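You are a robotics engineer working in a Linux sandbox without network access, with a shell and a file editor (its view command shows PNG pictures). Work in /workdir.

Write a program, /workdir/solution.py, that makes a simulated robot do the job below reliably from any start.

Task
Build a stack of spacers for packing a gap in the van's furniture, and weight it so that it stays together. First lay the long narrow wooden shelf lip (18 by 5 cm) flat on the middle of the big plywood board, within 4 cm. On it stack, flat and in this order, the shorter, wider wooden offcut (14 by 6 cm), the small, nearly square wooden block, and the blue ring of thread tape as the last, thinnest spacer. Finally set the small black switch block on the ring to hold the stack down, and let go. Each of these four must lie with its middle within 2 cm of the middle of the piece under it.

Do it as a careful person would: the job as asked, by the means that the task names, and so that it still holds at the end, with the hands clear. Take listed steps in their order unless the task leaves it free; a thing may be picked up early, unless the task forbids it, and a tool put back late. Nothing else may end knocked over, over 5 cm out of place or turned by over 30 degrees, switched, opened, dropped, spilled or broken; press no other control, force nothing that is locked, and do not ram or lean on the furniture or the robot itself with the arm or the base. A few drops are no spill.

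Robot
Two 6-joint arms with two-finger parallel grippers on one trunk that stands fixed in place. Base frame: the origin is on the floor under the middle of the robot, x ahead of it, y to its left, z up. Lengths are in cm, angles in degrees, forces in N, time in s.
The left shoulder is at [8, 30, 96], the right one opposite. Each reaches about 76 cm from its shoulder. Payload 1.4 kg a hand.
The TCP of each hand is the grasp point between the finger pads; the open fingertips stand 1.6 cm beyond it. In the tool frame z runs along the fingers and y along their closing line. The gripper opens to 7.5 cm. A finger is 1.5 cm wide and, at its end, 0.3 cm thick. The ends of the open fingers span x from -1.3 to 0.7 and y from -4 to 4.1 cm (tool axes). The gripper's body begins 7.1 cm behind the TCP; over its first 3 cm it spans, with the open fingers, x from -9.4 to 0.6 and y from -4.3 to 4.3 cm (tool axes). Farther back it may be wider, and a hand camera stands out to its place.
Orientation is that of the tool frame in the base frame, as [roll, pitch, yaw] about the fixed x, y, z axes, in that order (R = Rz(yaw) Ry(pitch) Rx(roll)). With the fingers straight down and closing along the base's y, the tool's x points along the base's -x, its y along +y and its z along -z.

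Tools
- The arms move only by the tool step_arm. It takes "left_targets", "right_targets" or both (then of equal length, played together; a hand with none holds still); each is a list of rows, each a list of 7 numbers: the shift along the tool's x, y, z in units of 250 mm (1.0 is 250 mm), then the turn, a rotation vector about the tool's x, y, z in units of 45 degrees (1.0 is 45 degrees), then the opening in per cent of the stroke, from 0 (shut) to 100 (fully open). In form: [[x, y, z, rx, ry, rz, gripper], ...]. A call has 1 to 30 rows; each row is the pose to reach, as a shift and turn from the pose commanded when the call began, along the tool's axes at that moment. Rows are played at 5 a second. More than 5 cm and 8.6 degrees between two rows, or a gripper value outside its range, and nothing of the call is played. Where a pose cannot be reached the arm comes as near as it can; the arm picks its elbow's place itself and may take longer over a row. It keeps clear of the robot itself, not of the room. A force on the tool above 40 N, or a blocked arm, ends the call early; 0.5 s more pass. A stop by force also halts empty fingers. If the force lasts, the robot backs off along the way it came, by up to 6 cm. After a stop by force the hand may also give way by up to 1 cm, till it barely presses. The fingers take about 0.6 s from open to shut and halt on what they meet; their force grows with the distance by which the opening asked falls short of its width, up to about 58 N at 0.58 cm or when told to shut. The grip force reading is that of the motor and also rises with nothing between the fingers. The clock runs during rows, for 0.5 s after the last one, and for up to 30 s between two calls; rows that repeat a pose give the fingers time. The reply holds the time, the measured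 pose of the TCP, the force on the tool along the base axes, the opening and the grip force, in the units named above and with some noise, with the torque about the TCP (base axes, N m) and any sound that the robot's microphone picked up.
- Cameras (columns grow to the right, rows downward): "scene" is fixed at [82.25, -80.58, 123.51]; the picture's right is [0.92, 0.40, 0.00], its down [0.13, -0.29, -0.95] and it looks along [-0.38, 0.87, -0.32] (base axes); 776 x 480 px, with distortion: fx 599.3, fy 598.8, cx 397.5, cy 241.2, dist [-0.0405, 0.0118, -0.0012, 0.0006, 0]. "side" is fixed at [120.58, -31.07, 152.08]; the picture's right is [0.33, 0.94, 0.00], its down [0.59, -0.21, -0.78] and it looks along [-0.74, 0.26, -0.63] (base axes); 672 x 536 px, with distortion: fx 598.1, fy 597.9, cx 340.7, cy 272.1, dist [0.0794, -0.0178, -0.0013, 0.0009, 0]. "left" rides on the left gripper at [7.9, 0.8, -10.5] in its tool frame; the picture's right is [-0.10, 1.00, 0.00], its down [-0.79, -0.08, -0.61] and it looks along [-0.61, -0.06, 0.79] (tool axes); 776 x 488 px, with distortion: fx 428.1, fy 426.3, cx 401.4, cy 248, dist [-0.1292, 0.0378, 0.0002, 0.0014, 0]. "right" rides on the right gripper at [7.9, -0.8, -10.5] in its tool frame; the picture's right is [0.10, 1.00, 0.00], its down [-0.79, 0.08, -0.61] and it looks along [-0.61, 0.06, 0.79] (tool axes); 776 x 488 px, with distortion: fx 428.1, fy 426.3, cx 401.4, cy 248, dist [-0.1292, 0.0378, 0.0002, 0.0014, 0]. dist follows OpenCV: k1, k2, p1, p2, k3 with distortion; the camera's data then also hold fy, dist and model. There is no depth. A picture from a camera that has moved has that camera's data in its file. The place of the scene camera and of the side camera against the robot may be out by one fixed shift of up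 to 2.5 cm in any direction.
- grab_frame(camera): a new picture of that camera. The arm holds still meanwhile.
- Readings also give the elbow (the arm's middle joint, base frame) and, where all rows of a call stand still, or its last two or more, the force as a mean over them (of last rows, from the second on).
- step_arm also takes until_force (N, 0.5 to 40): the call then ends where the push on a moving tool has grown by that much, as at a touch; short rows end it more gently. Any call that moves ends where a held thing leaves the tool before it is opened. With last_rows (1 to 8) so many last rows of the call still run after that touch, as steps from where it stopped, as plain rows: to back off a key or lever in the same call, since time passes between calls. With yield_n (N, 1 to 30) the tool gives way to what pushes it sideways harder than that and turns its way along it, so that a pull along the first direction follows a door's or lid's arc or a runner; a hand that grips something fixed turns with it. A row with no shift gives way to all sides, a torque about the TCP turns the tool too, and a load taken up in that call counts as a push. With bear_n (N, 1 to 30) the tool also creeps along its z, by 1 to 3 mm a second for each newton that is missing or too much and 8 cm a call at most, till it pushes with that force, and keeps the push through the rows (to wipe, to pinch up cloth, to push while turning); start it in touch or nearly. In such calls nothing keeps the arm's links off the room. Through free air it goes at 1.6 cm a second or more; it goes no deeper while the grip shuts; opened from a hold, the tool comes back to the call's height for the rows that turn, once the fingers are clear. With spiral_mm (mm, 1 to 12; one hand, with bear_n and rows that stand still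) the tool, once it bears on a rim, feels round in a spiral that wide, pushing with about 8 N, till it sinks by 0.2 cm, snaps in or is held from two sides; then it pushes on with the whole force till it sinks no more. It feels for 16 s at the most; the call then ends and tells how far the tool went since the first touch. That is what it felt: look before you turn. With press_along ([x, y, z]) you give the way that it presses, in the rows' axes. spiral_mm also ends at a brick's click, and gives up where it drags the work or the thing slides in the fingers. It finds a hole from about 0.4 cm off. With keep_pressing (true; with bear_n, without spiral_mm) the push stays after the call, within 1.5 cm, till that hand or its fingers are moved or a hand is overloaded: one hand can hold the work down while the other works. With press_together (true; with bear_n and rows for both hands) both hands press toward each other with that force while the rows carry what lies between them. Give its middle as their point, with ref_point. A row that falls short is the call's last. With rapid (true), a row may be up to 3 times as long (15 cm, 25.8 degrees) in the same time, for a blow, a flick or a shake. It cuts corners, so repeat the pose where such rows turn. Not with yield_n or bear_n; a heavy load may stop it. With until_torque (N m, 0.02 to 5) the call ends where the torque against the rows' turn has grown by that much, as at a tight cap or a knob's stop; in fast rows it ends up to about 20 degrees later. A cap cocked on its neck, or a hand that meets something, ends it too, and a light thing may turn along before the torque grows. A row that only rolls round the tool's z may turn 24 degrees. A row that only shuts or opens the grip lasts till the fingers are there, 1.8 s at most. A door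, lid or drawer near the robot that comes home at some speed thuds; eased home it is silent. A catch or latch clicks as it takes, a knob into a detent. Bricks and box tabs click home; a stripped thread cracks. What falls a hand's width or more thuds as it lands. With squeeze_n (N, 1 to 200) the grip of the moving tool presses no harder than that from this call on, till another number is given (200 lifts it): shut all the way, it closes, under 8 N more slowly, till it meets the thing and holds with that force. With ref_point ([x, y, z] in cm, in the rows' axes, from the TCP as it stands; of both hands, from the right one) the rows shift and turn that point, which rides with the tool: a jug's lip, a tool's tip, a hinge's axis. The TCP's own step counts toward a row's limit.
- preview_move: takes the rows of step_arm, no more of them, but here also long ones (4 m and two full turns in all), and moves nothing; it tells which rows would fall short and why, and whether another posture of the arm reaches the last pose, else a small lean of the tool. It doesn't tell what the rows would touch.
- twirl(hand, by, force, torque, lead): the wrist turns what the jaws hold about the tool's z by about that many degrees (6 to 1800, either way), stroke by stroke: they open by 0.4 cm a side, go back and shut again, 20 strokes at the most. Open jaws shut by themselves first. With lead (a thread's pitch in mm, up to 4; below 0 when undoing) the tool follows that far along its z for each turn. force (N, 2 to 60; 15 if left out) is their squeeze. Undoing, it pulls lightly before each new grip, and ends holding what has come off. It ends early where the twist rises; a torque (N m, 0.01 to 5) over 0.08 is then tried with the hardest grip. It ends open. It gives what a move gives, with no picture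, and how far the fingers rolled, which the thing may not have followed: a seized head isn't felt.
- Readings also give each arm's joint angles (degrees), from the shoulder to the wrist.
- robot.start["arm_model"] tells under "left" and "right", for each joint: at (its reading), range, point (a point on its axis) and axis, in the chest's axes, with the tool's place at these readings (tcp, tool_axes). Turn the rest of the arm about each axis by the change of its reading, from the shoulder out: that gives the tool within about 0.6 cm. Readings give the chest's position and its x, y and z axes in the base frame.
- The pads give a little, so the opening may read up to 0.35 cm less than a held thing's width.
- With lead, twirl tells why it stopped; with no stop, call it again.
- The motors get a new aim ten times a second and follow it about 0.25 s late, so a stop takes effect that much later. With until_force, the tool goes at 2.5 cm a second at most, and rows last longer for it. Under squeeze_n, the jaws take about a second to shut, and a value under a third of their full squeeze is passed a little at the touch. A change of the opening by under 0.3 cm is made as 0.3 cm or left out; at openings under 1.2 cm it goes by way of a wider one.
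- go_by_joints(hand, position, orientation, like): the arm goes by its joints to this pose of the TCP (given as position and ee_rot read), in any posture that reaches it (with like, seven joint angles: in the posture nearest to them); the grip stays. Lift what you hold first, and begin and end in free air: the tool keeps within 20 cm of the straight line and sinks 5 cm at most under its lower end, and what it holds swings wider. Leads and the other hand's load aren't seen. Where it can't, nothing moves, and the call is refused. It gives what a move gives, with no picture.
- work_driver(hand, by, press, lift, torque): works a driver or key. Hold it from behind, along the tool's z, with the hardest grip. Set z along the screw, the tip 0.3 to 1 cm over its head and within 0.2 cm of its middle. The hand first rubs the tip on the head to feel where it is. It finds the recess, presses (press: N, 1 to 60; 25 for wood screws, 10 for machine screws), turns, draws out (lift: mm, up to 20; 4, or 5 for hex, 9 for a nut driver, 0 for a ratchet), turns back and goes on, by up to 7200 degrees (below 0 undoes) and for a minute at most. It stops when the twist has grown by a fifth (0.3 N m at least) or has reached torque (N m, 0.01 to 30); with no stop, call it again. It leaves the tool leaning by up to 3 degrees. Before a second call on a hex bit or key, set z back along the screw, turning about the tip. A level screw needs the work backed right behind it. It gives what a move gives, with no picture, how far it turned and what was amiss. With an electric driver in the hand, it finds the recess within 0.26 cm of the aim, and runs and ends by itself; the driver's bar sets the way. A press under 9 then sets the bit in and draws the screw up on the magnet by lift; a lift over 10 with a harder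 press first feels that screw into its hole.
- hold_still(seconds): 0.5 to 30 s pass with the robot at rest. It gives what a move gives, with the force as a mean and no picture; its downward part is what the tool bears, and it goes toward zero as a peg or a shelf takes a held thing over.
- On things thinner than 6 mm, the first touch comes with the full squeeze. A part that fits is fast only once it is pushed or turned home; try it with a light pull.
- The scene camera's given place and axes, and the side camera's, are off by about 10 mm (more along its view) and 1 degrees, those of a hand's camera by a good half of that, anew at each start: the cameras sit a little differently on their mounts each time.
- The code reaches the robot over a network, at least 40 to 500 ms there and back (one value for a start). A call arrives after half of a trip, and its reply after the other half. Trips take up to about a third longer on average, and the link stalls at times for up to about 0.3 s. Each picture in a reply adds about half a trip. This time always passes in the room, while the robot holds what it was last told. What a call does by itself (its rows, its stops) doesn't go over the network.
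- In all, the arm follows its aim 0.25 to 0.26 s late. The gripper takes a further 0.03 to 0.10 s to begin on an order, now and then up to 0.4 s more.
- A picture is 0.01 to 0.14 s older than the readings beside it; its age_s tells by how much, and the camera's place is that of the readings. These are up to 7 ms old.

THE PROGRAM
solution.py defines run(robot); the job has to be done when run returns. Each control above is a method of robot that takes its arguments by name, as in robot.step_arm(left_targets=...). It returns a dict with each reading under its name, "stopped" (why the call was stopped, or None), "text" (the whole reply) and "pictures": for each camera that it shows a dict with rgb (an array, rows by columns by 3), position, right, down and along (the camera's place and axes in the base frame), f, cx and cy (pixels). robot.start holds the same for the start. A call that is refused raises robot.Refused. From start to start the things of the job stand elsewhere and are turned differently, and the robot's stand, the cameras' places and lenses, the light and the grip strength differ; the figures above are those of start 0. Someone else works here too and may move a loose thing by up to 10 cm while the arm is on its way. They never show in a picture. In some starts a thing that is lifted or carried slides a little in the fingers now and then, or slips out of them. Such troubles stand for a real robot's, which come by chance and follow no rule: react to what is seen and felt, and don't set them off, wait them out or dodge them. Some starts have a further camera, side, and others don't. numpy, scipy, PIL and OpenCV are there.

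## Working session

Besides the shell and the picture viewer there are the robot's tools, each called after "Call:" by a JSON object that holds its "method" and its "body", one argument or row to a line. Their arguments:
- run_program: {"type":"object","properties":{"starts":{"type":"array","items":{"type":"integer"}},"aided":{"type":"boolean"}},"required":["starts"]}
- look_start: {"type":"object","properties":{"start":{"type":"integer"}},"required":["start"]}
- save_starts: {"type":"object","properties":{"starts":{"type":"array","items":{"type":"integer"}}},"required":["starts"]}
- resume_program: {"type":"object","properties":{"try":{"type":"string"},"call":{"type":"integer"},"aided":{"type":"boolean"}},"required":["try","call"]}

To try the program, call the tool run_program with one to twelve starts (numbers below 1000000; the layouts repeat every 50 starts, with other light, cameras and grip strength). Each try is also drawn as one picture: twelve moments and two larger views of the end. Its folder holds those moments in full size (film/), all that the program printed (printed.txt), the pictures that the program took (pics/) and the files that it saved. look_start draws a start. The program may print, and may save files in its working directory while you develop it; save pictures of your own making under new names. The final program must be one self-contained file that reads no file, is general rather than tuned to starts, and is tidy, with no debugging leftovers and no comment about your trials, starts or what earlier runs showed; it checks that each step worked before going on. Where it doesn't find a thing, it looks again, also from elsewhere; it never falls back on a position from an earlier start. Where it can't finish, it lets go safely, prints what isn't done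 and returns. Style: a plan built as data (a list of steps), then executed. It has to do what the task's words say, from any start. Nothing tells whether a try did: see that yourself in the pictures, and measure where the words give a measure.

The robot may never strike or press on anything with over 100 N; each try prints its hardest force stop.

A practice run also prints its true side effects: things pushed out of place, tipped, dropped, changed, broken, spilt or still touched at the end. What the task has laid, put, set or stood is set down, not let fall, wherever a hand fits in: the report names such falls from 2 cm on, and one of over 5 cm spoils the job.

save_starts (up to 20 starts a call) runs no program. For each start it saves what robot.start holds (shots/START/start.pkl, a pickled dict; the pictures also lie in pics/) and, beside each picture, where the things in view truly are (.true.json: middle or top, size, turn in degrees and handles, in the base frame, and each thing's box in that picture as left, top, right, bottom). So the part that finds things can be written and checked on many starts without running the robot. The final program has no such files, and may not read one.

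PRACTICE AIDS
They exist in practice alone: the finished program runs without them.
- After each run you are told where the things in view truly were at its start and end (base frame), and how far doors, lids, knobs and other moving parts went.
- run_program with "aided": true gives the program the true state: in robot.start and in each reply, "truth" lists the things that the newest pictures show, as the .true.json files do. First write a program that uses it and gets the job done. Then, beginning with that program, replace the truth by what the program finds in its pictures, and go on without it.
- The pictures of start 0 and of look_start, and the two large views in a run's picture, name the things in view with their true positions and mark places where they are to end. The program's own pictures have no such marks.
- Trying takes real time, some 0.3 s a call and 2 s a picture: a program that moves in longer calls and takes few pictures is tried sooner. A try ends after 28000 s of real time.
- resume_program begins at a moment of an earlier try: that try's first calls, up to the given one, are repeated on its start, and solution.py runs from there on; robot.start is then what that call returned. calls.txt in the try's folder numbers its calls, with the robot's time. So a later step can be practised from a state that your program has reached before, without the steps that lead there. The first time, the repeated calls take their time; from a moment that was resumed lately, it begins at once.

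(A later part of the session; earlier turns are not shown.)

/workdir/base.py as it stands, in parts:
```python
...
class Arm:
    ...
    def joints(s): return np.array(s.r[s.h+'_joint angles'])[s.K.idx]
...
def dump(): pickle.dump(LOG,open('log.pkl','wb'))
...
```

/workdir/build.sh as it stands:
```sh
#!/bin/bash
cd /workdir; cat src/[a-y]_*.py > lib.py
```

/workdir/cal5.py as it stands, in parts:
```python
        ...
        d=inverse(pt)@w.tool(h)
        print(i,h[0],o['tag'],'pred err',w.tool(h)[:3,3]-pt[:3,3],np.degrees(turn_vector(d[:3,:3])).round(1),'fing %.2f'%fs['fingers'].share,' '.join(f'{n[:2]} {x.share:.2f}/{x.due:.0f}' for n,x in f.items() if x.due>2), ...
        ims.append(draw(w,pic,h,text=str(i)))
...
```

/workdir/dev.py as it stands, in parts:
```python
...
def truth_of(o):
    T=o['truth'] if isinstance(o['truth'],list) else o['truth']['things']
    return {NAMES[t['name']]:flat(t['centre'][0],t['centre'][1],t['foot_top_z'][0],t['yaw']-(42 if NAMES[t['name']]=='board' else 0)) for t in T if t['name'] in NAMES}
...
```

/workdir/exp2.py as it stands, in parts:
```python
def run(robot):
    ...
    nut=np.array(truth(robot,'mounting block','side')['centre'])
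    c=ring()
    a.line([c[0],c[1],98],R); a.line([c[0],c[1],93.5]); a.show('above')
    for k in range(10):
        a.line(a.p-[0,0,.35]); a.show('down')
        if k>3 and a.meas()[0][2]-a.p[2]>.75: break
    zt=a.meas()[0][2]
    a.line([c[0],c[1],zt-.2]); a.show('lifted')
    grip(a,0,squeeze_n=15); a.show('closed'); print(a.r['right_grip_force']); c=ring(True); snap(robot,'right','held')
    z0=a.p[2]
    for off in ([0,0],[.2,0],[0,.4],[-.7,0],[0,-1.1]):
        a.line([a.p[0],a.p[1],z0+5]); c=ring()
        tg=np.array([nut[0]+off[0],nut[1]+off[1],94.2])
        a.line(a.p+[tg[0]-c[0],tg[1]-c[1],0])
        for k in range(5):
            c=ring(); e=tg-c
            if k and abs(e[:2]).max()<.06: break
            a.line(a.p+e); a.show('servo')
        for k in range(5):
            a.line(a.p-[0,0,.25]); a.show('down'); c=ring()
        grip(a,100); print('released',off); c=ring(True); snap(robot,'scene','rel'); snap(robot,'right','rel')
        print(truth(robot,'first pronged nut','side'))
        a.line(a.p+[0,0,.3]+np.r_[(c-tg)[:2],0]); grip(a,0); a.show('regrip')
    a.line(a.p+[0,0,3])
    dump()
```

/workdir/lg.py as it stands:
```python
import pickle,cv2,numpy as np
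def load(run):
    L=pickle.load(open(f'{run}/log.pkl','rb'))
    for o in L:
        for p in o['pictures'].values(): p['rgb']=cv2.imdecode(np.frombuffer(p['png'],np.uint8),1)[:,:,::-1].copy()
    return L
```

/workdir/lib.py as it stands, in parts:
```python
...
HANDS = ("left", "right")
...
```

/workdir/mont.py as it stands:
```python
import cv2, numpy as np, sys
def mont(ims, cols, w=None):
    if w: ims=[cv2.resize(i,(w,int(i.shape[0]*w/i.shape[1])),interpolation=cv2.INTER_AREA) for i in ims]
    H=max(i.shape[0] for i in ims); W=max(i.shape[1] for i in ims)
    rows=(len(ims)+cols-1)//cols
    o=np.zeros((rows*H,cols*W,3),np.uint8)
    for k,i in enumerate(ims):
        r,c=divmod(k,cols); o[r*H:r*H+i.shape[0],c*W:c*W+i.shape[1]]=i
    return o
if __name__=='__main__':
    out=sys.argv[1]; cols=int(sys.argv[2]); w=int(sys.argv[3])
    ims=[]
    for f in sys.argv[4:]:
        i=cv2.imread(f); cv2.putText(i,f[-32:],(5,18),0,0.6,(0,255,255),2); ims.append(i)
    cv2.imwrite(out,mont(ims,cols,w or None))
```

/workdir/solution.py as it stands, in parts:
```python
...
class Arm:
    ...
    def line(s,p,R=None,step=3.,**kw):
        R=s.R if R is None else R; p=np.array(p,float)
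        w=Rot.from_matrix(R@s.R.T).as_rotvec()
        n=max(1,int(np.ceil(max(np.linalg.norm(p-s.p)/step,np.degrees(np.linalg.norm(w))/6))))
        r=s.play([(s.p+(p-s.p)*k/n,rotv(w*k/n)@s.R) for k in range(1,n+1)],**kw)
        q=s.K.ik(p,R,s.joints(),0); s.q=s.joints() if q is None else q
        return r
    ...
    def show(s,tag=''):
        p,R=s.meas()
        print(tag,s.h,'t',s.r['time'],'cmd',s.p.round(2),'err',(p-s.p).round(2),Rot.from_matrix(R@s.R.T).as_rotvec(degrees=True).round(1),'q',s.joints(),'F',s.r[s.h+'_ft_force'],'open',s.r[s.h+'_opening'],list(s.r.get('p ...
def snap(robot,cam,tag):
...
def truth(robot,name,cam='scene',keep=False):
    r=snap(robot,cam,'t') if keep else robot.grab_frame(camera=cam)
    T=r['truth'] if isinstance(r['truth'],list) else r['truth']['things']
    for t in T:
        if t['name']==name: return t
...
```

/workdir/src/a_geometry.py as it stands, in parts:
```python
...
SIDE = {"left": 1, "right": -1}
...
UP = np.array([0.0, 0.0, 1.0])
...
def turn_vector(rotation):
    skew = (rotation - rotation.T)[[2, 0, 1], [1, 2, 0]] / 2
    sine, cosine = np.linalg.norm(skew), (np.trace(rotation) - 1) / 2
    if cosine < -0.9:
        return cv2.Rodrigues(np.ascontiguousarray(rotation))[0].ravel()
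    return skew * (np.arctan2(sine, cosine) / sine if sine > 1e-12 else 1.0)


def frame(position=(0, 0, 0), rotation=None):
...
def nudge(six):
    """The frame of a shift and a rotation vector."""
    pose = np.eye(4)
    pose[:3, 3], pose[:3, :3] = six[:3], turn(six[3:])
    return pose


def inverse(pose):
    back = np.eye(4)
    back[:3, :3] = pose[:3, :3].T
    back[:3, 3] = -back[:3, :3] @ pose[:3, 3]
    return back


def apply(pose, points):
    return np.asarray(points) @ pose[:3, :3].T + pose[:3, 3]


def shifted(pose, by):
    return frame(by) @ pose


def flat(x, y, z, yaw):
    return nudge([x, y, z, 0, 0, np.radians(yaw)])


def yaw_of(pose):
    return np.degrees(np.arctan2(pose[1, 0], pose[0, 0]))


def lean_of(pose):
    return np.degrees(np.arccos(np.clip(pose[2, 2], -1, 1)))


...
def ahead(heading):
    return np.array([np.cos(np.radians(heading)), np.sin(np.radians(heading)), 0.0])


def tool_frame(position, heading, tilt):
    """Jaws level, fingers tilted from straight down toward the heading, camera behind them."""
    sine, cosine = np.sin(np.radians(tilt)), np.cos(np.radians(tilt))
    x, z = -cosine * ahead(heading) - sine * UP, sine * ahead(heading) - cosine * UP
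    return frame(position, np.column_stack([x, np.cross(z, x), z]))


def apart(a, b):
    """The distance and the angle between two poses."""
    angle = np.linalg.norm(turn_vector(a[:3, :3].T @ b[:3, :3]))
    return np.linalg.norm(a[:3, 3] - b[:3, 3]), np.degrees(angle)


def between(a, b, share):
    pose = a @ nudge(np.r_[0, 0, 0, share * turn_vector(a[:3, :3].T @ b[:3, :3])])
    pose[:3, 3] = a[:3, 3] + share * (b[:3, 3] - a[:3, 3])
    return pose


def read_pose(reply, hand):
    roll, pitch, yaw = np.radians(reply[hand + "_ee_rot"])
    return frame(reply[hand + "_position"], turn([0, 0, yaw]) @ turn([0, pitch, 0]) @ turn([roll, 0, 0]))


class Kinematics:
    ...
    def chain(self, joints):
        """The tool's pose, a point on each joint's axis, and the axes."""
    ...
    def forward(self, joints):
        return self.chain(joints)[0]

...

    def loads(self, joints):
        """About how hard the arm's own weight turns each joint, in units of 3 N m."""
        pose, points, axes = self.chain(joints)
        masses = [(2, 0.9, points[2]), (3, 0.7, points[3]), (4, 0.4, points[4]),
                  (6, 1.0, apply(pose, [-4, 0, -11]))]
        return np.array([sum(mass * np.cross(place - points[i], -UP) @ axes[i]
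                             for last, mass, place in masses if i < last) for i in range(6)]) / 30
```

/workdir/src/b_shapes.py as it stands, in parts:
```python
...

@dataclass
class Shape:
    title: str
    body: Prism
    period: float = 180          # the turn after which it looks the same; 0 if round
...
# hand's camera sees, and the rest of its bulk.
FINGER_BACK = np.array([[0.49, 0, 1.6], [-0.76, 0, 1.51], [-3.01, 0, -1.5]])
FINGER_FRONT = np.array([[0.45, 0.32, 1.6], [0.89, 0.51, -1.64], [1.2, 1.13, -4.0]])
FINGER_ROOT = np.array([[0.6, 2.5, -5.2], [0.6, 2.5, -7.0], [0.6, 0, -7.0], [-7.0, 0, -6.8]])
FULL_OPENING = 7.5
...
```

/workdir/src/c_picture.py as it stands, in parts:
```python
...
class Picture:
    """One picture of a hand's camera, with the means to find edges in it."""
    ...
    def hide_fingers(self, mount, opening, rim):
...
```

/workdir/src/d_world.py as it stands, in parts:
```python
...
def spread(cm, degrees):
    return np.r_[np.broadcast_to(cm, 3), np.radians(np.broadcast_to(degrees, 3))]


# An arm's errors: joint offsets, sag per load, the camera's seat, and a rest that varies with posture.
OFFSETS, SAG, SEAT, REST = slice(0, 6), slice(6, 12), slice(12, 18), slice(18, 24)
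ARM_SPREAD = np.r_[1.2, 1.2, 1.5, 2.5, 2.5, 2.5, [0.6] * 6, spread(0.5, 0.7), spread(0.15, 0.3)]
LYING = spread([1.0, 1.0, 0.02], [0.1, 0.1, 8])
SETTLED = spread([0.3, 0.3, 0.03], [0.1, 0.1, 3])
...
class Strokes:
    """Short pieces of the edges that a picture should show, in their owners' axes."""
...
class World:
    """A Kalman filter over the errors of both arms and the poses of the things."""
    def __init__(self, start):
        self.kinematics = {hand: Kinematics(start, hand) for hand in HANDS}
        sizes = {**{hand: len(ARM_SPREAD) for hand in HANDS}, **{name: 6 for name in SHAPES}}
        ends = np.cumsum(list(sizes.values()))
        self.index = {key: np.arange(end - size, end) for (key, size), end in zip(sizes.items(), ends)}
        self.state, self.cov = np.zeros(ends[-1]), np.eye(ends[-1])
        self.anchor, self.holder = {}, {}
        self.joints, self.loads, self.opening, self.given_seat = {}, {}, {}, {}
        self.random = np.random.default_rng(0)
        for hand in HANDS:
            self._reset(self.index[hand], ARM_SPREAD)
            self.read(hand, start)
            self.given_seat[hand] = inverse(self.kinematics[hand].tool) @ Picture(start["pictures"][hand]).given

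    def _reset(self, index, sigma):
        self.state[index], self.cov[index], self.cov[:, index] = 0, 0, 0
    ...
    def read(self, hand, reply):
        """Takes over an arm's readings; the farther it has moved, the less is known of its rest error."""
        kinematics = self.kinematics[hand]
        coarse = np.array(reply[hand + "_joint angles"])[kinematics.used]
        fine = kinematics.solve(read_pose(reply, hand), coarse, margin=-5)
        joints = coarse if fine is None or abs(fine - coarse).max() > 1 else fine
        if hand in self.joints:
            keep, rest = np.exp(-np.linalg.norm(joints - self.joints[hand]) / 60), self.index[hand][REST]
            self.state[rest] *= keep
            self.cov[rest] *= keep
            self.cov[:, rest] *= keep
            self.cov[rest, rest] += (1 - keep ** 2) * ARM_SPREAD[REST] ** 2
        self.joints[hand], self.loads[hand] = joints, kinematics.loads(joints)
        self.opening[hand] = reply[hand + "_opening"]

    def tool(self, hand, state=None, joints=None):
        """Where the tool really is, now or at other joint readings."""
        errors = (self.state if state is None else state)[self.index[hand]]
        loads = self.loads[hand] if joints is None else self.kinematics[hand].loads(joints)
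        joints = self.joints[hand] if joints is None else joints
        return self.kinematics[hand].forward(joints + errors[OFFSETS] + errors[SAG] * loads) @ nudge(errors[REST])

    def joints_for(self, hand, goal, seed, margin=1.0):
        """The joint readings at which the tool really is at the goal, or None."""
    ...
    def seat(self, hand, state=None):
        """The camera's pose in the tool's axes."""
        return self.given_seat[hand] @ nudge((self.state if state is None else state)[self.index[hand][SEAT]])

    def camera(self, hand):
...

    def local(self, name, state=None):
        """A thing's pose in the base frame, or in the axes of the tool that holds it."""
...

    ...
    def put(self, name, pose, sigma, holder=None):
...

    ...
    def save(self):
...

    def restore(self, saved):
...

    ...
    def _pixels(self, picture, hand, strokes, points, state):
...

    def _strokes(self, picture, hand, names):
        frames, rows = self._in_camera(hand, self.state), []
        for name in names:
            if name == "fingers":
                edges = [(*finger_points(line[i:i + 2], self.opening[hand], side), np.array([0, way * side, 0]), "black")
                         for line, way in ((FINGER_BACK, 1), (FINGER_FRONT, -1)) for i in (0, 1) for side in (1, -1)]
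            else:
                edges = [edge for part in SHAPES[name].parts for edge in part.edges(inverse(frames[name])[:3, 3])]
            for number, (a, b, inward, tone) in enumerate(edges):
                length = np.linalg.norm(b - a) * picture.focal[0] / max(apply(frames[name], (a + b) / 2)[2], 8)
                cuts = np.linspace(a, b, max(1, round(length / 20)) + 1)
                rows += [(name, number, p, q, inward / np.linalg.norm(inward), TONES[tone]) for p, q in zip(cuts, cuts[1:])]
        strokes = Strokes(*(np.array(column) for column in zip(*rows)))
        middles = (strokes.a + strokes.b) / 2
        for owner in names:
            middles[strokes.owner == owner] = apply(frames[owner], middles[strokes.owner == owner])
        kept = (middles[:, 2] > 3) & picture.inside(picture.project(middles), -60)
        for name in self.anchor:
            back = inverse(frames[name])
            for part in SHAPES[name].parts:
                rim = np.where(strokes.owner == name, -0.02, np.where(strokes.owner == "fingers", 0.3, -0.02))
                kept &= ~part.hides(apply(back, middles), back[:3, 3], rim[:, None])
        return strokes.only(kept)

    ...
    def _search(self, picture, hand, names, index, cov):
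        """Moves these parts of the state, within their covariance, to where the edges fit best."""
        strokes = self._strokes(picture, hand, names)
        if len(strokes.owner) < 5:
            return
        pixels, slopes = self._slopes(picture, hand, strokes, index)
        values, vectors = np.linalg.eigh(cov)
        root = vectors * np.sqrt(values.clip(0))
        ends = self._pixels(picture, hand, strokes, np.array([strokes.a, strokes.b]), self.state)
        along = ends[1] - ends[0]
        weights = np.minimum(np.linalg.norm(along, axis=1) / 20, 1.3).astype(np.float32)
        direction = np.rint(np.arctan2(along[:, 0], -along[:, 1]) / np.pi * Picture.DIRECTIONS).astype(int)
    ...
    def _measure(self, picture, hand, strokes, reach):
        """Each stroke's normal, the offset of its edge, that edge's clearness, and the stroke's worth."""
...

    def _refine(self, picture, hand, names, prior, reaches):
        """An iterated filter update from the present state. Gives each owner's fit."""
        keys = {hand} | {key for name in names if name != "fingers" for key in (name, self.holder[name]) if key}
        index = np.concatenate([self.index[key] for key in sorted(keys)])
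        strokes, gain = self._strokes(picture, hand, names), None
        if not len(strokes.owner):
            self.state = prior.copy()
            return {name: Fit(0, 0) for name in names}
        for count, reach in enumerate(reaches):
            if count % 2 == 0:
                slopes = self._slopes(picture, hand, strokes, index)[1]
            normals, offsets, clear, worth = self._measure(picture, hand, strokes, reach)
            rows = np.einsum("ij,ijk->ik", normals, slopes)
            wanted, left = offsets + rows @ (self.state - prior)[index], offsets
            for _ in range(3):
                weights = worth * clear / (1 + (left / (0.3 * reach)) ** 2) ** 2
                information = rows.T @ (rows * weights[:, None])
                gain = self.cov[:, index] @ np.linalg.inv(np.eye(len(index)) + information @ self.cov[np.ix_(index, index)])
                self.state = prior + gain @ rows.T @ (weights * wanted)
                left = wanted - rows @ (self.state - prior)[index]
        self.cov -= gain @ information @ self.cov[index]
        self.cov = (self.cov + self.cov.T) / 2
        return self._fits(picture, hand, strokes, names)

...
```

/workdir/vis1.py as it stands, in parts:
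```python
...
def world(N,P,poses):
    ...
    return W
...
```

```bash
cd /workdir && python - <<'EOF'
import re
s=open('src/d_world.py').read()
s=s.replace('''# An arm's errors: joint offsets, sag per load, the camera's seat, and a rest that varies with posture.
OFFSETS, SAG, SEAT, REST = slice(0, 6), slice(6, 12), slice(12, 18), slice(18, 24)
ARM_SPREAD = np.r_[1.2, 1.2, 1.5, 2.5, 2.5, 2.5, [0.6] * 6, spread(0.5, 0.7), spread(0.15, 0.3)]
''','''# An arm's errors: joint offsets, the shoulder's mount, the camera's seat, and a rest that varies with posture.
OFFSETS, MOUNT, SEAT, REST = slice(0, 6), slice(6, 12), slice(12, 18), slice(18, 24)
ARM_SPREAD = np.r_[0.25, 0.3, 0.2, 3.0, 1.5, 2.7, spread([0.2, 0.3, 0.12], [0.2, 0.3, 0.3]),
                   spread([0.45, 0.45, 0.7], [0.3, 0.25, 0.7]), spread(0.1, 0.15)]
USUAL_OFFSETS = np.array([0, 0.3, 0.05, 0, 0, 0])
USUAL_MOUNT = spread([0, 0, -0.2], [0, -1.0, 0])
SAG = np.array([0, 0.12, 0.08, 0.41, 0, 0])
UPRIGHT = np.array([0.0, 26, 93, 61, 90, 0])    # in this posture the wrist's offsets leave the TCP in place
''')
s=s.replace('''        return self.kinematics[hand].forward(joints + errors[OFFSETS] + errors[SAG] * loads) @ nudge(errors[REST])
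''','''        pose = self.kinematics[hand].forward(joints + USUAL_OFFSETS + errors[OFFSETS] + SAG * loads)
        shoulder = self.kinematics[hand].points[1]
        pose[:3, 3] -= shoulder + errors[OFFSETS][3:] @ self.levers[hand]
        pose = nudge(USUAL_MOUNT + errors[MOUNT]) @ pose @ nudge(errors[REST])
        pose[:3, 3] += shoulder
        return pose
''')
s=s.replace("self.joints, self.loads, self.opening, self.given_seat = {}, {}, {}, {}","self.joints, self.loads, self.opening, self.given_seat, self.levers = {}, {}, {}, {}, {}")
s=s.replace('''            self.read(hand, start)
''','''            self.read(hand, start)
            pose, points, axes = self.kinematics[hand].chain(UPRIGHT)
            self.levers[hand] = np.radians(np.cross(axes, pose[:3, 3] - points))[3:]
''')
s=s.replace("self.joints[hand]) / 60)","self.joints[hand]) / 20)")
open('src/d_world.py','w').write(s)
EOF
./build.sh; cat > cal10.py <<'EOF'
from dev import *
for run in sys.argv[1:]:
    L=load(run); w=World(L[0]); TT=truth_of(L[0]); rec={}; E=[]
    for i,o in enumerate(L):
        if o['tag'] not in('top','low','work'): continue
        h=list(o['pictures'])[0]; pic=Picture(o['pictures'][h]); w.read(h,o); TT.update(truth_of(o))
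        for n,T in TT.items(): w.put(n,T,spread([.04,.04,.02],[.05,.05,.3]))
        prior=w.state.copy(); ix=w.index[h]
        if h not in rec:
            sv=w.save(); w._search(pic,h,['fingers'],ix[SEAT],w.cov[np.ix_(ix[SEAT],ix[SEAT])]); pic.hide_fingers(w.seat(h),7.5,5)
            fs=w._refine(pic,h,['fingers'],prior,(4,3,2)); rec[h]=dict(fseat=w.seat(h),fshare=fs['fingers'].share,pics=[]); st=w.state.copy(); cv=w.cov.copy(); w.restore(sv); w.state=st
        else: cv=w.cov
        pic.hide_fingers(rec[h]['fseat'],7.5,7); pt=w.camera(h)
        w._search(pic,h,list(TT),ix,cv[np.ix_(ix,ix)])
        f=w._refine(pic,h,list(TT),prior,(5,4,3,2.5,2,2)); d=inverse(pt)@w.camera(h)
        E.append(apart(pt,w.camera(h))+(sum(x.met for x in f.values())/sum(x.due for x in f.values()),))
        rec[h]['seat']=w.seat(h); rec[h]['C']=w.cov[np.ix_(ix[SEAT],ix[SEAT])].copy(); rec[h]['pics'].append(i)
    print(run); print(np.array(E).T)
    for h in HANDS:
        r=rec[h]; d=inverse(r['seat'])@r['fseat']; tips=np.array([[0,3.75,1.6],[0,-3.75,1.6]])
        print(h,'%.2f'%r['fshare'],'sd',np.sqrt(np.diag(r['C']))*[1,1,1,57,57,57],'tips diff',(apply(r['seat']@inverse(r['fseat']),tips)-tips).ravel())
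    pickle.dump(rec,open(run+'/seats.pkl','wb'))
EOF
export OMP_NUM_THREADS=1; (python cal10.py runs/005_start{0,27,6,2} > v/o1.txt & python cal10.py runs/005_start{11,16,7,21} > v/o2.txt; wait); cat v/o1.txt v/o2.txt
```

```text
runs/005_start0
[[0.72 0.5  0.12 0.12 0.36 0.04 0.05 0.1  0.11 0.09 0.12 0.05 0.11 0.08 2.06 0.26 0.17 0.12 0.24 0.24 0.06 0.11 0.28 0.12 0.08 0.06 0.11 0.14]
 [2.42 0.61 0.13 0.23 0.42 0.11 0.07 0.1  0.16 0.05 0.19 0.09 0.06 0.12 5.14 0.37 0.26 0.19 0.11 0.13 0.17 0.17 0.22 0.26 0.24 0.1  0.08 0.13]
 [0.89 0.97 0.95 0.99 0.96 0.97 0.93 0.93 0.92 0.95 0.88 0.88 0.94 0.93 0.86 0.98 0.95 0.96 0.92 0.97 0.96 0.96 0.93 0.92 0.9  0.87 0.92 0.96]]
left 1.00 sd [0.09 0.09 0.07 0.09 0.22 0.31] tips diff [ 0.1   0.1  -0.21  0.1   0.1  -0.22]
right 0.96 sd [0.1  0.08 0.07 0.08 0.22 0.31] tips diff [ 0.03 -0.06 -0.21  0.04 -0.06 -0.21]
runs/005_start27
[[0.86 0.26 0.18 0.12 0.25 0.18 0.07 0.22 0.22 0.13 0.22 0.11 0.12 0.08 1.49 0.45 0.13 0.22 0.25 0.06 0.04 0.24 0.18 0.15 0.09 0.06 0.14 0.07]
 [2.22 1.48 0.33 0.26 0.55 0.22 0.06 0.09 0.22 0.08 0.15 0.24 0.1  0.18 3.85 0.49 0.06 0.3  0.56 0.23 0.16 0.18 0.16 0.16 0.1  0.1  0.04 0.11]
 [0.81 0.96 0.98 0.98 0.91 0.88 0.84 0.78 0.85 0.92 0.92 0.92 0.97 0.97 0.98 0.99 0.95 1.   0.96 0.96 0.95 0.93 0.91 0.95 0.88 0.88 0.95 0.94]]
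left 0.99 sd [0.09 0.09 0.07 0.1  0.22 0.31] tips diff [ 0.09 -0.02 -0.25  0.03 -0.02 -0.3 ]
right 0.96 sd [0.09 0.08 0.06 0.09 0.22 0.31] tips diff [ 0.06 -0.   -0.19  0.09 -0.   -0.17]
runs/005_start6
[[0.88 0.29 0.09 0.06 0.18 0.06 0.05 0.2  0.16 0.08 0.1  0.08 0.13 0.1  0.78 0.19 0.14 0.22 0.38 0.12 0.06 0.22 0.2  0.09 0.11 0.1  0.12 0.13]
 [2.08 0.4  0.14 0.22 0.5  0.12 0.1  0.19 0.14 0.07 0.07 0.18 0.07 0.12 2.97 0.36 0.23 0.27 0.36 0.18 0.23 0.18 0.21 0.1  0.18 0.22 0.07 0.27]
 [1.   0.99 0.94 0.96 0.95 0.97 0.97 0.94 0.9  0.94 0.94 0.97 0.92 0.9  1.   0.99 0.97 0.94 0.96 0.99 0.94 0.97 0.97 1.   0.95 0.93 0.96 0.94]]
left 1.00 sd [0.09 0.09 0.07 0.08 0.22 0.31] tips diff [ 0.07  0.02 -0.19  0.04  0.02 -0.22]
right 0.96 sd [0.09 0.08 0.07 0.09 0.22 0.31] tips diff [ 0.08  0.03 -0.32  0.14  0.03 -0.25]
runs/005_start2
[[0.9  0.34 0.09 0.15 0.31 0.05 0.11 0.2  0.11 0.1  0.19 0.05 0.14 0.08 1.55 0.54 0.22 0.15 0.23 0.08 0.03 0.16 0.25 0.07 0.11 0.06 0.09 0.07]
 [3.47 0.54 0.06 0.2  0.51 0.16 0.11 0.04 0.24 0.15 0.14 0.1  0.1  0.27 2.94 0.59 0.21 0.19 0.61 0.13 0.08 0.19 0.19 0.24 0.1  0.16 0.07 0.17]
 [0.95 0.95 0.97 1.   0.95 0.87 0.91 0.87 0.95 0.93 0.92 0.94 0.97 0.94 1.   0.99 0.98 0.97 0.96 0.94 0.99 0.94 0.93 0.96 0.91 0.92 0.93 0.94]]
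left 0.99 sd [0.09 0.08 0.07 0.09 0.22 0.31] tips diff [ 0.12 -0.03 -0.14  0.08 -0.03 -0.2 ]
right 0.95 sd [0.1  0.08 0.07 0.09 0.22 0.3 ] tips diff [ 0.08 -0.05 -0.21  0.11 -0.05 -0.19]
runs/005_start11
[[0.83 0.07 0.08 0.1  0.22 0.07 0.11 0.22 0.13 0.05 0.1  0.05 0.08 0.1  1.8  0.39 0.09 0.16 0.47 0.14 0.04 0.13 0.2  0.21 0.12 0.04 0.11 0.09]
 [2.86 0.14 0.17 0.15 0.52 0.08 0.11 0.12 0.14 0.14 0.21 0.07 0.09 0.25 4.67 0.28 0.13 0.23 0.63 0.42 0.27 0.18 0.13 0.07 0.16 0.03 0.1  0.18]
 [0.94 0.99 1.   0.99 0.95 0.97 0.93 0.96 0.96 0.95 0.92 0.94 0.89 0.96 0.97 0.99 1.   0.95 0.94 0.97 0.94 0.97 0.94 0.97 0.91 0.95 0.89 0.89]]
left 0.99 sd [0.09 0.08 0.07 0.08 0.22 0.31] tips diff [ 0.07  0.08 -0.21  0.07  0.08 -0.21]
right 0.98 sd [0.09 0.08 0.07 0.09 0.22 0.31] tips diff [ 0.04 -0.06 -0.24  0.04 -0.06 -0.23]
runs/005_start16
[[0.35 0.92 0.32 0.06 0.47 0.09 0.06 0.2  0.07 0.16 0.1  0.07 0.15 0.08 2.4  0.58 0.29 0.08 0.2  0.18 0.05 0.15 0.17 0.19 0.13 0.09 0.12 0.18]
 [1.08 1.25 0.62 0.11 0.46 0.22 0.22 0.15 0.3  0.12 0.1  0.11 0.08 0.33 7.33 0.6  0.43 0.21 0.37 0.23 0.06 0.12 0.15 0.19 0.13 0.11 0.1  0.27]
 [0.85 1.   0.97 0.97 0.96 0.93 0.97 0.95 0.97 0.97 0.94 0.94 0.97 0.98 1.   0.99 1.   0.99 0.95 0.97 0.97 0.98 0.93 0.99 0.96 0.95 0.94 0.94]]
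left 0.99 sd [0.09 0.09 0.07 0.1  0.22 0.31] tips diff [ 0.18  0.08 -0.23  0.16  0.08 -0.24]
right 1.00 sd [0.09 0.08 0.06 0.09 0.22 0.31] tips diff [ 0.15 -0.13 -0.11  0.08 -0.13 -0.17]
runs/005_start7
[[0.58 0.56 0.31 0.19 0.46 0.04 0.03 0.19 0.13 0.07 0.03 0.07 0.13 0.12 1.02 0.64 0.24 0.07 0.16 0.1  0.05 0.16 0.21 0.15 0.07 0.04 0.06 0.14]
 [2.02 0.68 0.12 0.25 0.9  0.1  0.08 0.14 0.23 0.15 0.09 0.05 0.09 0.17 3.37 0.55 0.22 0.11 0.53 0.16 0.09 0.16 0.35 0.12 0.07 0.12 0.05 0.26]
 [0.83 0.99 0.95 0.97 0.96 0.94 0.92 0.87 0.9  0.92 0.88 0.89 0.91 0.91 0.91 0.99 0.98 0.95 0.95 0.96 0.94 0.94 0.97 0.92 0.93 0.89 0.89 0.93]]
left 1.00 sd [0.1  0.09 0.07 0.08 0.22 0.31] tips diff [ 0.09  0.02 -0.26  0.04  0.02 -0.32]
right 1.00 sd [0.09 0.08 0.07 0.09 0.22 0.31] tips diff [ 0.03  0.07 -0.22  0.1   0.07 -0.14]
runs/005_start21
[[1.73 0.36 0.24 0.2  0.41 0.06 0.12 0.22 0.16 0.18 0.04 0.04 0.09 0.12 1.8  0.31 0.19 0.25 0.26 0.11 0.08 0.17 0.18 0.06 0.1  0.05 0.13 0.08]
 [5.81 0.38 0.17 0.28 0.14 0.17 0.12 0.16 0.16 0.25 0.09 0.11 0.09 0.07 5.95 0.5  0.28 0.29 0.26 0.14 0.05 0.14 0.19 0.05 0.17 0.14 0.06 0.18]
 [1.   0.99 0.97 0.97 0.95 0.95 0.95 0.91 0.94 0.95 0.95 0.91 1.   0.98 1.   1.   0.97 0.96 0.97 0.98 0.99 0.99 0.97 1.   0.93 0.9  0.94 0.96]]
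left 1.00 sd [0.09 0.08 0.07 0.09 0.22 0.31] tips diff [ 0.11 -0.   -0.1   0.05  0.   -0.15]
right 0.99 sd [0.09 0.08 0.07 0.1  0.22 0.31] tips diff [ 0.09 -0.1  -0.21  0.09 -0.1  -0.2 ]
```

```bash
cd /workdir && cat > src/f_arm.py <<'EOF'


# ---------------------------------------------------------------- moving an arm

class Trouble(Exception):
    """A step did not go as planned and has to be thought over."""


class Arm:
    """Moves one arm by its joints, and makes up for their friction."""
    FRICTION = np.array([0.2, 0.6, 0.6, 0.6, 0.35, 0.3])

    def __init__(self, robot, world, hand):
        self.robot, self.world, self.hand = robot, world, hand
        self.kinematics = world.kinematics[hand]
        self.command, self.aim = read_pose(robot.start, hand), world.joints[hand].copy()
        self.lag = {1: self.FRICTION.copy(), -1: -self.FRICTION}
        self.way = np.zeros(6)
        self.grip = 100.0

    @property
    def joints(self):
        return self.world.joints[self.hand]

    def _play(self, aims, **options):
        for first in range(0, len(aims), 30):
            poses = [self.kinematics.forward(aim) for aim in aims[first:first + 30]]
            steps = [inverse(self.command) @ pose for pose in poses]
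            rows = [[*(step[:3, 3] / 25).tolist(), *(np.degrees(turn_vector(step[:3, :3])) / 45).tolist(), self.grip]
                    for step in steps]
            reply = self.robot.step_arm(**{self.hand + "_targets": rows}, **options)
            for hand in HANDS:
                self.world.read(hand, reply)
            self.command, self.aim = poses[-1], aims[first:first + 30][-1]
            if reply["stopped"]:
                self.command, self.aim = read_pose(reply, self.hand), self.joints.copy()
                raise Trouble(f"the {self.hand} arm was stopped: {reply['stopped']}")

    def follow(self, path, pace=3.0):
        """Goes through these joint readings, by about so many cm a row."""
        aims, aim, at = [], self.aim, self.joints
        moved = np.zeros(6, bool)
        for joints in self.kinematics.sample([at, *path], pace)[1:]:
            moving = abs(joints - at) > 0.06
            self.way = np.where(moving, np.sign(joints - at), self.way)
            wanted = np.where(moving, joints + np.where(self.way > 0, self.lag[1], self.lag[-1]), aim)
            wanted = wanted.clip(self.kinematics.range[:, 0] + 0.3, self.kinematics.range[:, 1] - 0.3)
            aims += self.kinematics.sample([aim, wanted], 4.5, 8)[1:]
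            aim, at, moved = wanted, np.where(moving, joints, at), moved | moving
        if moved.any():
            self._play(aims + aims[-1:])
            for way, lag in self.lag.items():
                seen = (self.aim - self.joints).clip(way * self.FRICTION - 1.5, way * self.FRICTION + 1.5)
                lag += np.where(moved & (self.way == way), 0.8 * (seen - lag), 0)

    def reach(self, goal):
        joints = self.world.joints_for(self.hand, goal, self.joints)
        if joints is None:
            raise Trouble(f"the {self.hand} arm can't reach there")
        return joints

    def glide(self, goal, pace=1.0):
        """Takes the tool along a straight line."""
        start = self.world.tool(self.hand)
        count = int(apart(start, goal)[0] / 1.5) + 1
        self.follow([self.reach(between(start, goal, (i + 1) / count)) for i in range(count)], pace)

    def settle(self, goal, within=0.1, tries=4):
        """Corrects till the tool is that near to the goal. Gives what is left, in cm."""
        for _ in range(tries):
            if apart(self.world.tool(self.hand), goal)[0] < within:
                break
            self.glide(goal)
        return apart(self.world.tool(self.hand), goal)[0]

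    def set_jaws(self, opening, squeeze=200):
        self.grip = float(np.clip(100 * opening / FULL_OPENING, 0, 100))
        self._play([self.aim] * 3, squeeze_n=squeeze)
        return self.world.opening[self.hand]
EOF
python - <<'EOF'
s=open('/workdir/src/a_geometry.py').read()
s=s.replace('''    def loads(self, joints):''','''    def sample(self, path, cm, degrees=None):
        """A path of joint readings, cut into steps of the tool no longer than these."""
        samples = [path[0]]
        for a, b in zip(path, path[1:]):
            distance, angle = apart(self.forward(a), self.forward(b))
            if distance > cm or angle > (degrees or 2.2 * cm):
                count = int(max(distance / cm, angle / (degrees or 2.2 * cm))) + 1
                samples += self.sample(list(np.linspace(a, b, count + 1)), cm, degrees)[1:]
            else:
                samples.append(b)
        return samples

    def loads(self, joints):''')
open('/workdir/src/a_geometry.py','w').write(s)
s=open('/workdir/src/b_shapes.py').read()
s=s.replace('''FINGER_BACK = np.array([[0.49, 0, 1.6], [-0.76, 0, 1.51], [-3.01, 0, -1.5]])
FINGER_FRONT = np.array([[0.45, 0.32, 1.6], [0.89, 0.51, -1.64], [1.2, 1.13, -4.0]])''','''FINGER_BACK = np.array([[0.57, 0, 1.39], [-0.68, 0, 1.3], [-2.93, 0, -1.71]])
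FINGER_FRONT = np.array([[0.53, 0.32, 1.39], [0.97, 0.51, -1.85], [1.28, 1.13, -4.21]])''')
open('/workdir/src/b_shapes.py','w').write(s)
s=open('/workdir/src/d_world.py').read()
s=s.replace('''

@dataclass
class Fit:''','''
    def _own_cov(self, name):
        return self.cov[np.ix_(self.index[name], self.index[name])]

    def seat_camera(self, hand, picture):
        """Finds how the camera sits on its mount, from the open fingers in its picture."""
        prior, seat = self.state.copy(), self.index[hand][SEAT]
        self._search(picture, hand, ["fingers"], seat, self.cov[np.ix_(seat, seat)])
        return self._refine(picture, hand, ["fingers"], prior, (4, 3, 2), trust=0.2)["fingers"]

    def observe(self, hand, picture, names):
        """Fits these known things to a picture. Gives the fit of each."""
        prior = self.state.copy()
        picture.hide_fingers(self.seat(hand), self.opening[hand], 6)
        loose = [name for name in names if np.trace(self._own_cov(name)) > 0.1]
        firm = [name for name in names if name not in loose]
        self._search(picture, hand, firm, self.index[hand], self._own_cov(hand))
        for name in loose:
            self._search(picture, hand, [name], self.index[name], self._own_cov(name))
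        return self._refine(picture, hand, names, prior, (5, 4, 3, 2.5, 2, 2))


@dataclass
class Fit:''')
s=s.replace("def _refine(self, picture, hand, names, prior, reaches):","def _refine(self, picture, hand, names, prior, reaches, trust=1.0):")
s=s.replace("weights = worth * clear /","weights = trust * worth * clear /")
s=s.replace('''        strokes = Strokes(*(np.array(column) for column in zip(*rows)))
''','''        strokes = Strokes(*(np.array(column) for column in zip(*rows)))
''')
s=s.replace('''        strokes = self._strokes(picture, hand, names)
        if len(strokes.owner) < 5:''','''        strokes = self._strokes(picture, hand, names) if names else None
        if not names or len(strokes.owner) < 5:''')
open('/workdir/src/d_world.py','w').write(s)
EOF
./build.sh
cat > hook.py <<'EOF'


# ---- development only
import pickle, time, builtins
np.set_printoptions(precision=2, suppress=True, linewidth=220)
NAMES={'plywood offcut':'board','shelf lip':'lip','bamboo offcut':'offcut','mounting block':'block','thread tape':'ring','switch block':'switch'}
def truth_list(o): return o['truth'] if isinstance(o['truth'],list) else o['truth']['things']
def truth_of(o):
    return {NAMES[t['name']]:flat(t['centre'][0],t['centre'][1],t['foot_top_z'][0],t['yaw']-(42 if NAMES[t['name']]=='board' else 0)) for t in truth_list(o) if t['name'] in NAMES}
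def slim(r):
    o={k:v for k,v in r.items() if k!='pictures'}
    o['pictures']={c:dict(p) for c,p in r.get('pictures',{}).items()}
    for p in o['pictures'].values(): p['png']=cv2.imencode('.png',np.asarray(p.pop('rgb'))[:,:,::-1])[1].tobytes()
    return o
class Spy:
    def __init__(s,robot): s._r=robot; s.start=robot.start; s.Refused=robot.Refused; s.log=[dict(slim(robot.start),call='start')]; s.truth=truth_of(robot.start) if 'truth' in robot.start else {}
    def __getattr__(s,k):
        def f(**kw):
            r=getattr(s._r,k)(**kw); s.log.append(dict(slim(r),call=k,args=kw))
            if k=='grab_frame' and r.get('truth'): s.truth.update(truth_of(r))
            return r
        return f
    def dump(s): pickle.dump(s.log,open('log.pkl','wb'))
def draw(w,pic,hand,names=None,s=1,text=''):
    im=cv2.resize(pic.rgb[:,:,::-1].astype(np.uint8),None,fx=s,fy=s,interpolation=cv2.INTER_CUBIC)
    names=names or list(w.anchor)+['fingers']
    st=w._strokes(pic,hand,names)
    if len(st.owner):
        a,b=w._pixels(pic,hand,st,np.array([st.a,st.b]),w.state); n,off,cl,wo=w._measure(pic,hand,st,2.5)
        for p,q,o,c,k in zip(a,b,off,cl,wo):
            if k>0: cv2.line(im,tuple((((p*.75+q*.25)+.5)*s*16-8).astype(int).tolist()),tuple((((p*.25+q*.75)+.5)*s*16-8).astype(int).tolist()),(0,255,0) if abs(o)<1.5 and c>.3 else (0,0,255),1,cv2.LINE_AA,4)
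    cs=cv2.findContours(cv2.resize(pic.hidden,None,fx=s,fy=s),cv2.RETR_EXTERNAL,cv2.CHAIN_APPROX_SIMPLE)[0]; cv2.drawContours(im,cs,-1,(120,60,0),1)
    cv2.putText(im,text,(5,20),0,.6,(0,255,255),2)
    return im
EOF
cat > exp4.py <<'EOF'

def run(robot):
    robot=Spy(robot)
    try: body(robot)
    finally: robot.dump()
def body(robot):
    w=World(robot.start); h='right'; a=Arm(robot,w,h); sg=SIDE[h]; k=[0]
    def look(tag,true=True):
        pic=Picture(robot.grab_frame(camera=h)['pictures'][h])
        if k[0]==0: w.seat_camera(h,pic)
        if true:
            for n,T in robot.truth.items(): w.put(n,T,spread([.04,.04,.02],[.05,.05,.3]))
        f=w.observe(h,pic,list(w.anchor)); k[0]+=1
        print(k[0],tag,' '.join(f'{n[:2]} {x.share:.2f}/{x.due:.0f}' for n,x in f.items() if x.due>2))
        cv2.imwrite(f'o{k[0]:02d}.jpg',draw(w,pic,h,text=tag))
    def err(goal): t=w.tool(h); return np.r_[t[:3,3]-goal[:3,3],np.degrees(turn_vector(t[:3,:3]@goal[:3,:3].T))]
    def servo(goal,n=3,tag=''):
        for i in range(n):
            a.glide(goal); print('  ',tag,i,err(goal))
    def goto(goal): a.follow([a.reach(goal)])
    def F(): return robot.log[-1][h+'_ft_force']
    def tru(*names):
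        r=robot.grab_frame(camera='scene')
        for t in truth_list(r):
            if NAMES.get(t['name'],t['name']) in names: print('   TRUE',{k:v for k,v in t.items() if k not in('box','handles')})
    a.glide(shifted(w.tool(h),[0,0,8]),3); goto(tool_frame([30,36*sg,106],12*sg,30))
    for q in ([16,12,58,68,103,-104],[34,20,45,72,100,-108]): a.follow([np.array(q,float)]); look('top')
    goto(tool_frame([33,14*sg,107],-35*sg,27)); look('low')
    B=w.pose('block'); x0=B[0,3]; y0=B[1,3]+12
    # touch the bench with the fingertips
    for th in (45,):
        low=.5*np.sin(np.radians(th))+1.6*np.cos(np.radians(th))
        goto(tool_frame([x0-1,y0-22,97],10,th)); look('pre')
        G=tool_frame([x0-1,y0-22,90+low],10,th)
        servo(shifted(G,[0,0,1.5]),4,'hover')
        for dz in (.8,.5,.3,.1,-.1,-.3,-.5):
            a.glide(shifted(G,[0,0,dz])); print('  touch',th,dz,err(G),F())
        a.lag={1:a.FRICTION.copy(),-1:-a.FRICTION}; a.glide(shifted(G,[0,0,7]))
    # ring
    def grip_pose(P,hd,th,clear=.3):
        s,c=np.sin(np.radians(th)),np.cos(np.radians(th))
        return tool_frame(P[:3,3]-ahead(hd)*(1.6*s-.5*c-.3)+UP*(clear+.5*s+1.6*c),hd,th)
    hd,th=10,56
    G=grip_pose(w.pose('ring'),hd,th); goto(shifted(G@frame([0,0,-6]),[0,0,4])); a.glide(G@frame([0,0,-5])); look('pre ring')
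    G=grip_pose(w.pose('ring'),hd,th); servo(G@frame([0,0,-2]),2); look('near'); servo(G,3); look('at')
    print('opening',a.set_jaws(0,15),robot.log[-1][h+'_grip_force'])
    w.put('ring',w.pose('ring'),spread(.15,1),h); a.glide(shifted(G,[0,0,4])); look('held',False); tru('ring'); print(w.pose('ring')[:3,3],lean_of(w.pose('ring')))
    def place(name,T):
        P=w.pose(name); yaw=yaw_of(P)
        return flat(*T,yaw)@inverse(w.local(name))
    T=w.pose('block')[:3,3]+[0,0,2.95]
    goto(shifted(place('ring',T),[0,0,2])); look('hover',False); servo(shifted(place('ring',T),[0,0,.6]),2); look('hover2',False)
    servo(shifted(place('ring',T),[0,0,.25]),2); a.glide(shifted(place('ring',T),[0,0,-.05])); print(err(place('ring',T))); look('down',False); tru('ring','first pronged nut','block')
    a.set_jaws(7.5); w.put('ring',w.pose('ring'),spread(.2,3)); a.glide(w.tool(h)@frame([0,0,-5])); look('released',False); tru('ring','first pronged nut','block'); print(w.pose('ring')[:3,3],lean_of(w.pose('ring')))
    # switch
    hd=20
    G=grip_pose(w.pose('switch'),0,th,.8); a.glide(shifted(w.tool(h),[0,0,3])); goto(shifted(G@frame([0,0,-6]),[0,0,4])); a.glide(G@frame([0,0,-5])); look('pre switch',False)
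    G=grip_pose(w.pose('switch'),0,th,.8); servo(G@frame([0,0,-2]),2); servo(G,2); look('at',False)
    print('opening',a.set_jaws(0,25))
    w.put('switch',w.pose('switch'),spread(.15,1),h); a.glide(shifted(G,[0,0,7])); look('held',False); tru('switch'); print(w.pose('switch')[:3,3],lean_of(w.pose('switch')))
    T=T+[0,0,1.5]
    goto(shifted(place('switch',T),[0,0,2])); look('hover',False); servo(shifted(place('switch',T),[0,0,.6]),2); look('hover2',False)
    servo(shifted(place('switch',T),[0,0,.25]),2); a.glide(shifted(place('switch',T),[0,0,-.05])); print(err(place('switch',T))); look('down',False)
    a.set_jaws(7.5); w.put('switch',w.pose('switch'),spread(.2,3)); a.glide(w.tool(h)@frame([0,0,-5])); look('released',False); tru('ring','first pronged nut','switch')
    robot.hold_still(seconds=10); tru('ring','first pronged nut','switch')
EOF
cat lib.py hook.py exp4.py > solution.py; python -c "import solution"; python - <<'EOF'
import json,glob
for s in range(40):
    f=glob.glob(f'/workdir/shots/{s}/*scene*.true.json')+glob.glob(f'/workdir/shots/{s}/pics/*scene*.true.json')
    T=json.load(open(f[0])); T=T if isinstance(T,list) else T['things']
    d={t['name']:t for t in T}
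    g=lambda n:(d[n]['centre'][:2]+[d[n]['yaw']]) if n in d else None
    print(s,g('thread tape'),g('shelf lip'),g('bamboo offcut'))
EOF
```

```text
0 [53.0, -5.0, 90.0] [55.1, 29.1, -144.0] [60.7, -37.7, 180.0]
1 [48.0, 0.0, 90.0] [57.5, 25.7, 38.0] [54.2, -30.3, 180.0]
2 [43.0, 0.0, 90.0] [44.2, 35.7, -163.0] [45.5, -32.0, 180.0]
3 [48.0, 0.0, 90.0] [52.8, 26.1, 45.0] [53.8, -33.3, 180.0]
4 [48.0, 0.0, 90.0] [58.7, 33.4, -10.0] [54.7, -34.7, 180.0]
5 [48.0, 0.0, 90.0] [52.0, 31.8, -10.0] [56.7, -32.0, 180.0]
6 [53.0, 5.0, 90.0] [65.2, 40.3, 69.0] [61.5, -27.9, 180.0]
7 [53.0, 0.0, 90.0] [64.3, 31.8, 76.0] [62.7, -28.6, 180.0]
8 [53.0, -5.0, 90.0] [53.4, 23.4, 47.0] [54.9, -31.5, 180.0]
9 [48.0, 0.0, 90.0] [53.6, 31.7, 167.0] [51.8, -30.9, 180.0]
10 [53.0, 5.0, 90.0] [64.4, 32.1, -41.0] [63.4, -21.4, 180.0]
11 [48.0, 0.0, 90.0] [56.9, 29.8, -86.0] [55.9, -36.0, 180.0]
12 [53.0, 5.0, 90.0] [52.1, 38.6, 127.0] [61.8, -22.0, 180.0]
13 [48.0, 0.0, 90.0] [57.8, 31.2, -107.0] [55.4, -24.4, 180.0]
14 [48.0, 5.0, 90.0] [51.7, 34.8, 50.0] [52.8, -24.5, 180.0]
15 [43.0, 0.0, 90.0] [54.3, 34.9, -68.0] [53.7, -29.2, 180.0]
16 [43.0, -5.0, 90.0] [52.9, 26.9, -69.0] [46.7, -32.9, 180.0]
17 [48.0, 0.0, 90.0] [56.4, 32.7, -85.0] [51.0, -26.1, 180.0]
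18 [48.0, 0.0, 90.0] [52.6, 36.6, -180.0] [50.6, -25.2, 180.0]
19 [48.0, 0.0, 90.0] [52.7, 24.9, -163.0] [53.0, -31.3, 180.0]
20 [53.0, 0.0, 90.0] [63.8, 29.1, -76.0] [60.0, -28.2, 180.0]
21 [43.0, 5.0, 90.0] [49.1, 34.3, -160.0] [46.7, -21.2, 180.0]
22 [48.0, -5.0, 90.0] [53.9, 22.2, 27.0] [51.7, -35.4, 180.0]
23 [48.0, 0.0, 90.0] [50.4, 27.1, -136.0] [51.1, -29.4, 180.0]
24 [48.0, 0.0, 90.0] [52.9, 33.7, 60.0] [55.3, -31.6, 180.0]
25 [48.0, 0.0, 90.0] [61.3, 32.5, -58.0] [56.5, -33.8, 180.0]
26 [53.0, 5.0, 90.0] [64.9, 32.1, 126.0] [60.8, -25.4, 180.0]
27 [43.0, 0.0, 90.0] [47.7, 27.6, 31.0] [48.1, -32.8, 180.0]
28 [48.0, 0.0, 90.0] [61.0, 31.8, -92.0] [52.4, -28.9, 180.0]
29 [53.0, -5.0, 90.0] [61.7, 22.0, 162.0] [56.4, -31.8, 180.0]
30 [43.0, -5.0, 90.0] [48.2, 30.8, 78.0] [48.3, -30.3, 180.0]
31 [48.0, 0.0, 90.0] [56.8, 36.9, -62.0] [54.4, -33.6, 180.0]
32 [48.0, -5.0, 90.0] [50.9, 23.0, 72.0] [50.0, -33.9, 180.0]
33 [48.0, -5.0, 90.0] [54.4, 31.2, 39.0] [55.3, -30.9, 180.0]
34 [43.0, 0.0, 90.0] [53.1, 30.0, 39.0] [44.8, -26.7, 180.0]
35 [53.0, -5.0, 90.0] [53.2, 24.3, -35.0] [59.1, -40.6, 180.0]
36 [53.0, 5.0, 90.0] [54.6, 32.8, -2.0] [56.6, -28.1, 180.0]
37 [48.0, 5.0, 90.0] [59.1, 33.3, -141.0] [51.5, -26.1, 180.0]
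38 [48.0, 5.0, 90.0] [56.0, 34.1, -64.0] [58.8, -30.1, 180.0]
39 [43.0, -5.0, 90.0] [52.8, 27.6, -2.0] [44.7, -37.5, 180.0]
```

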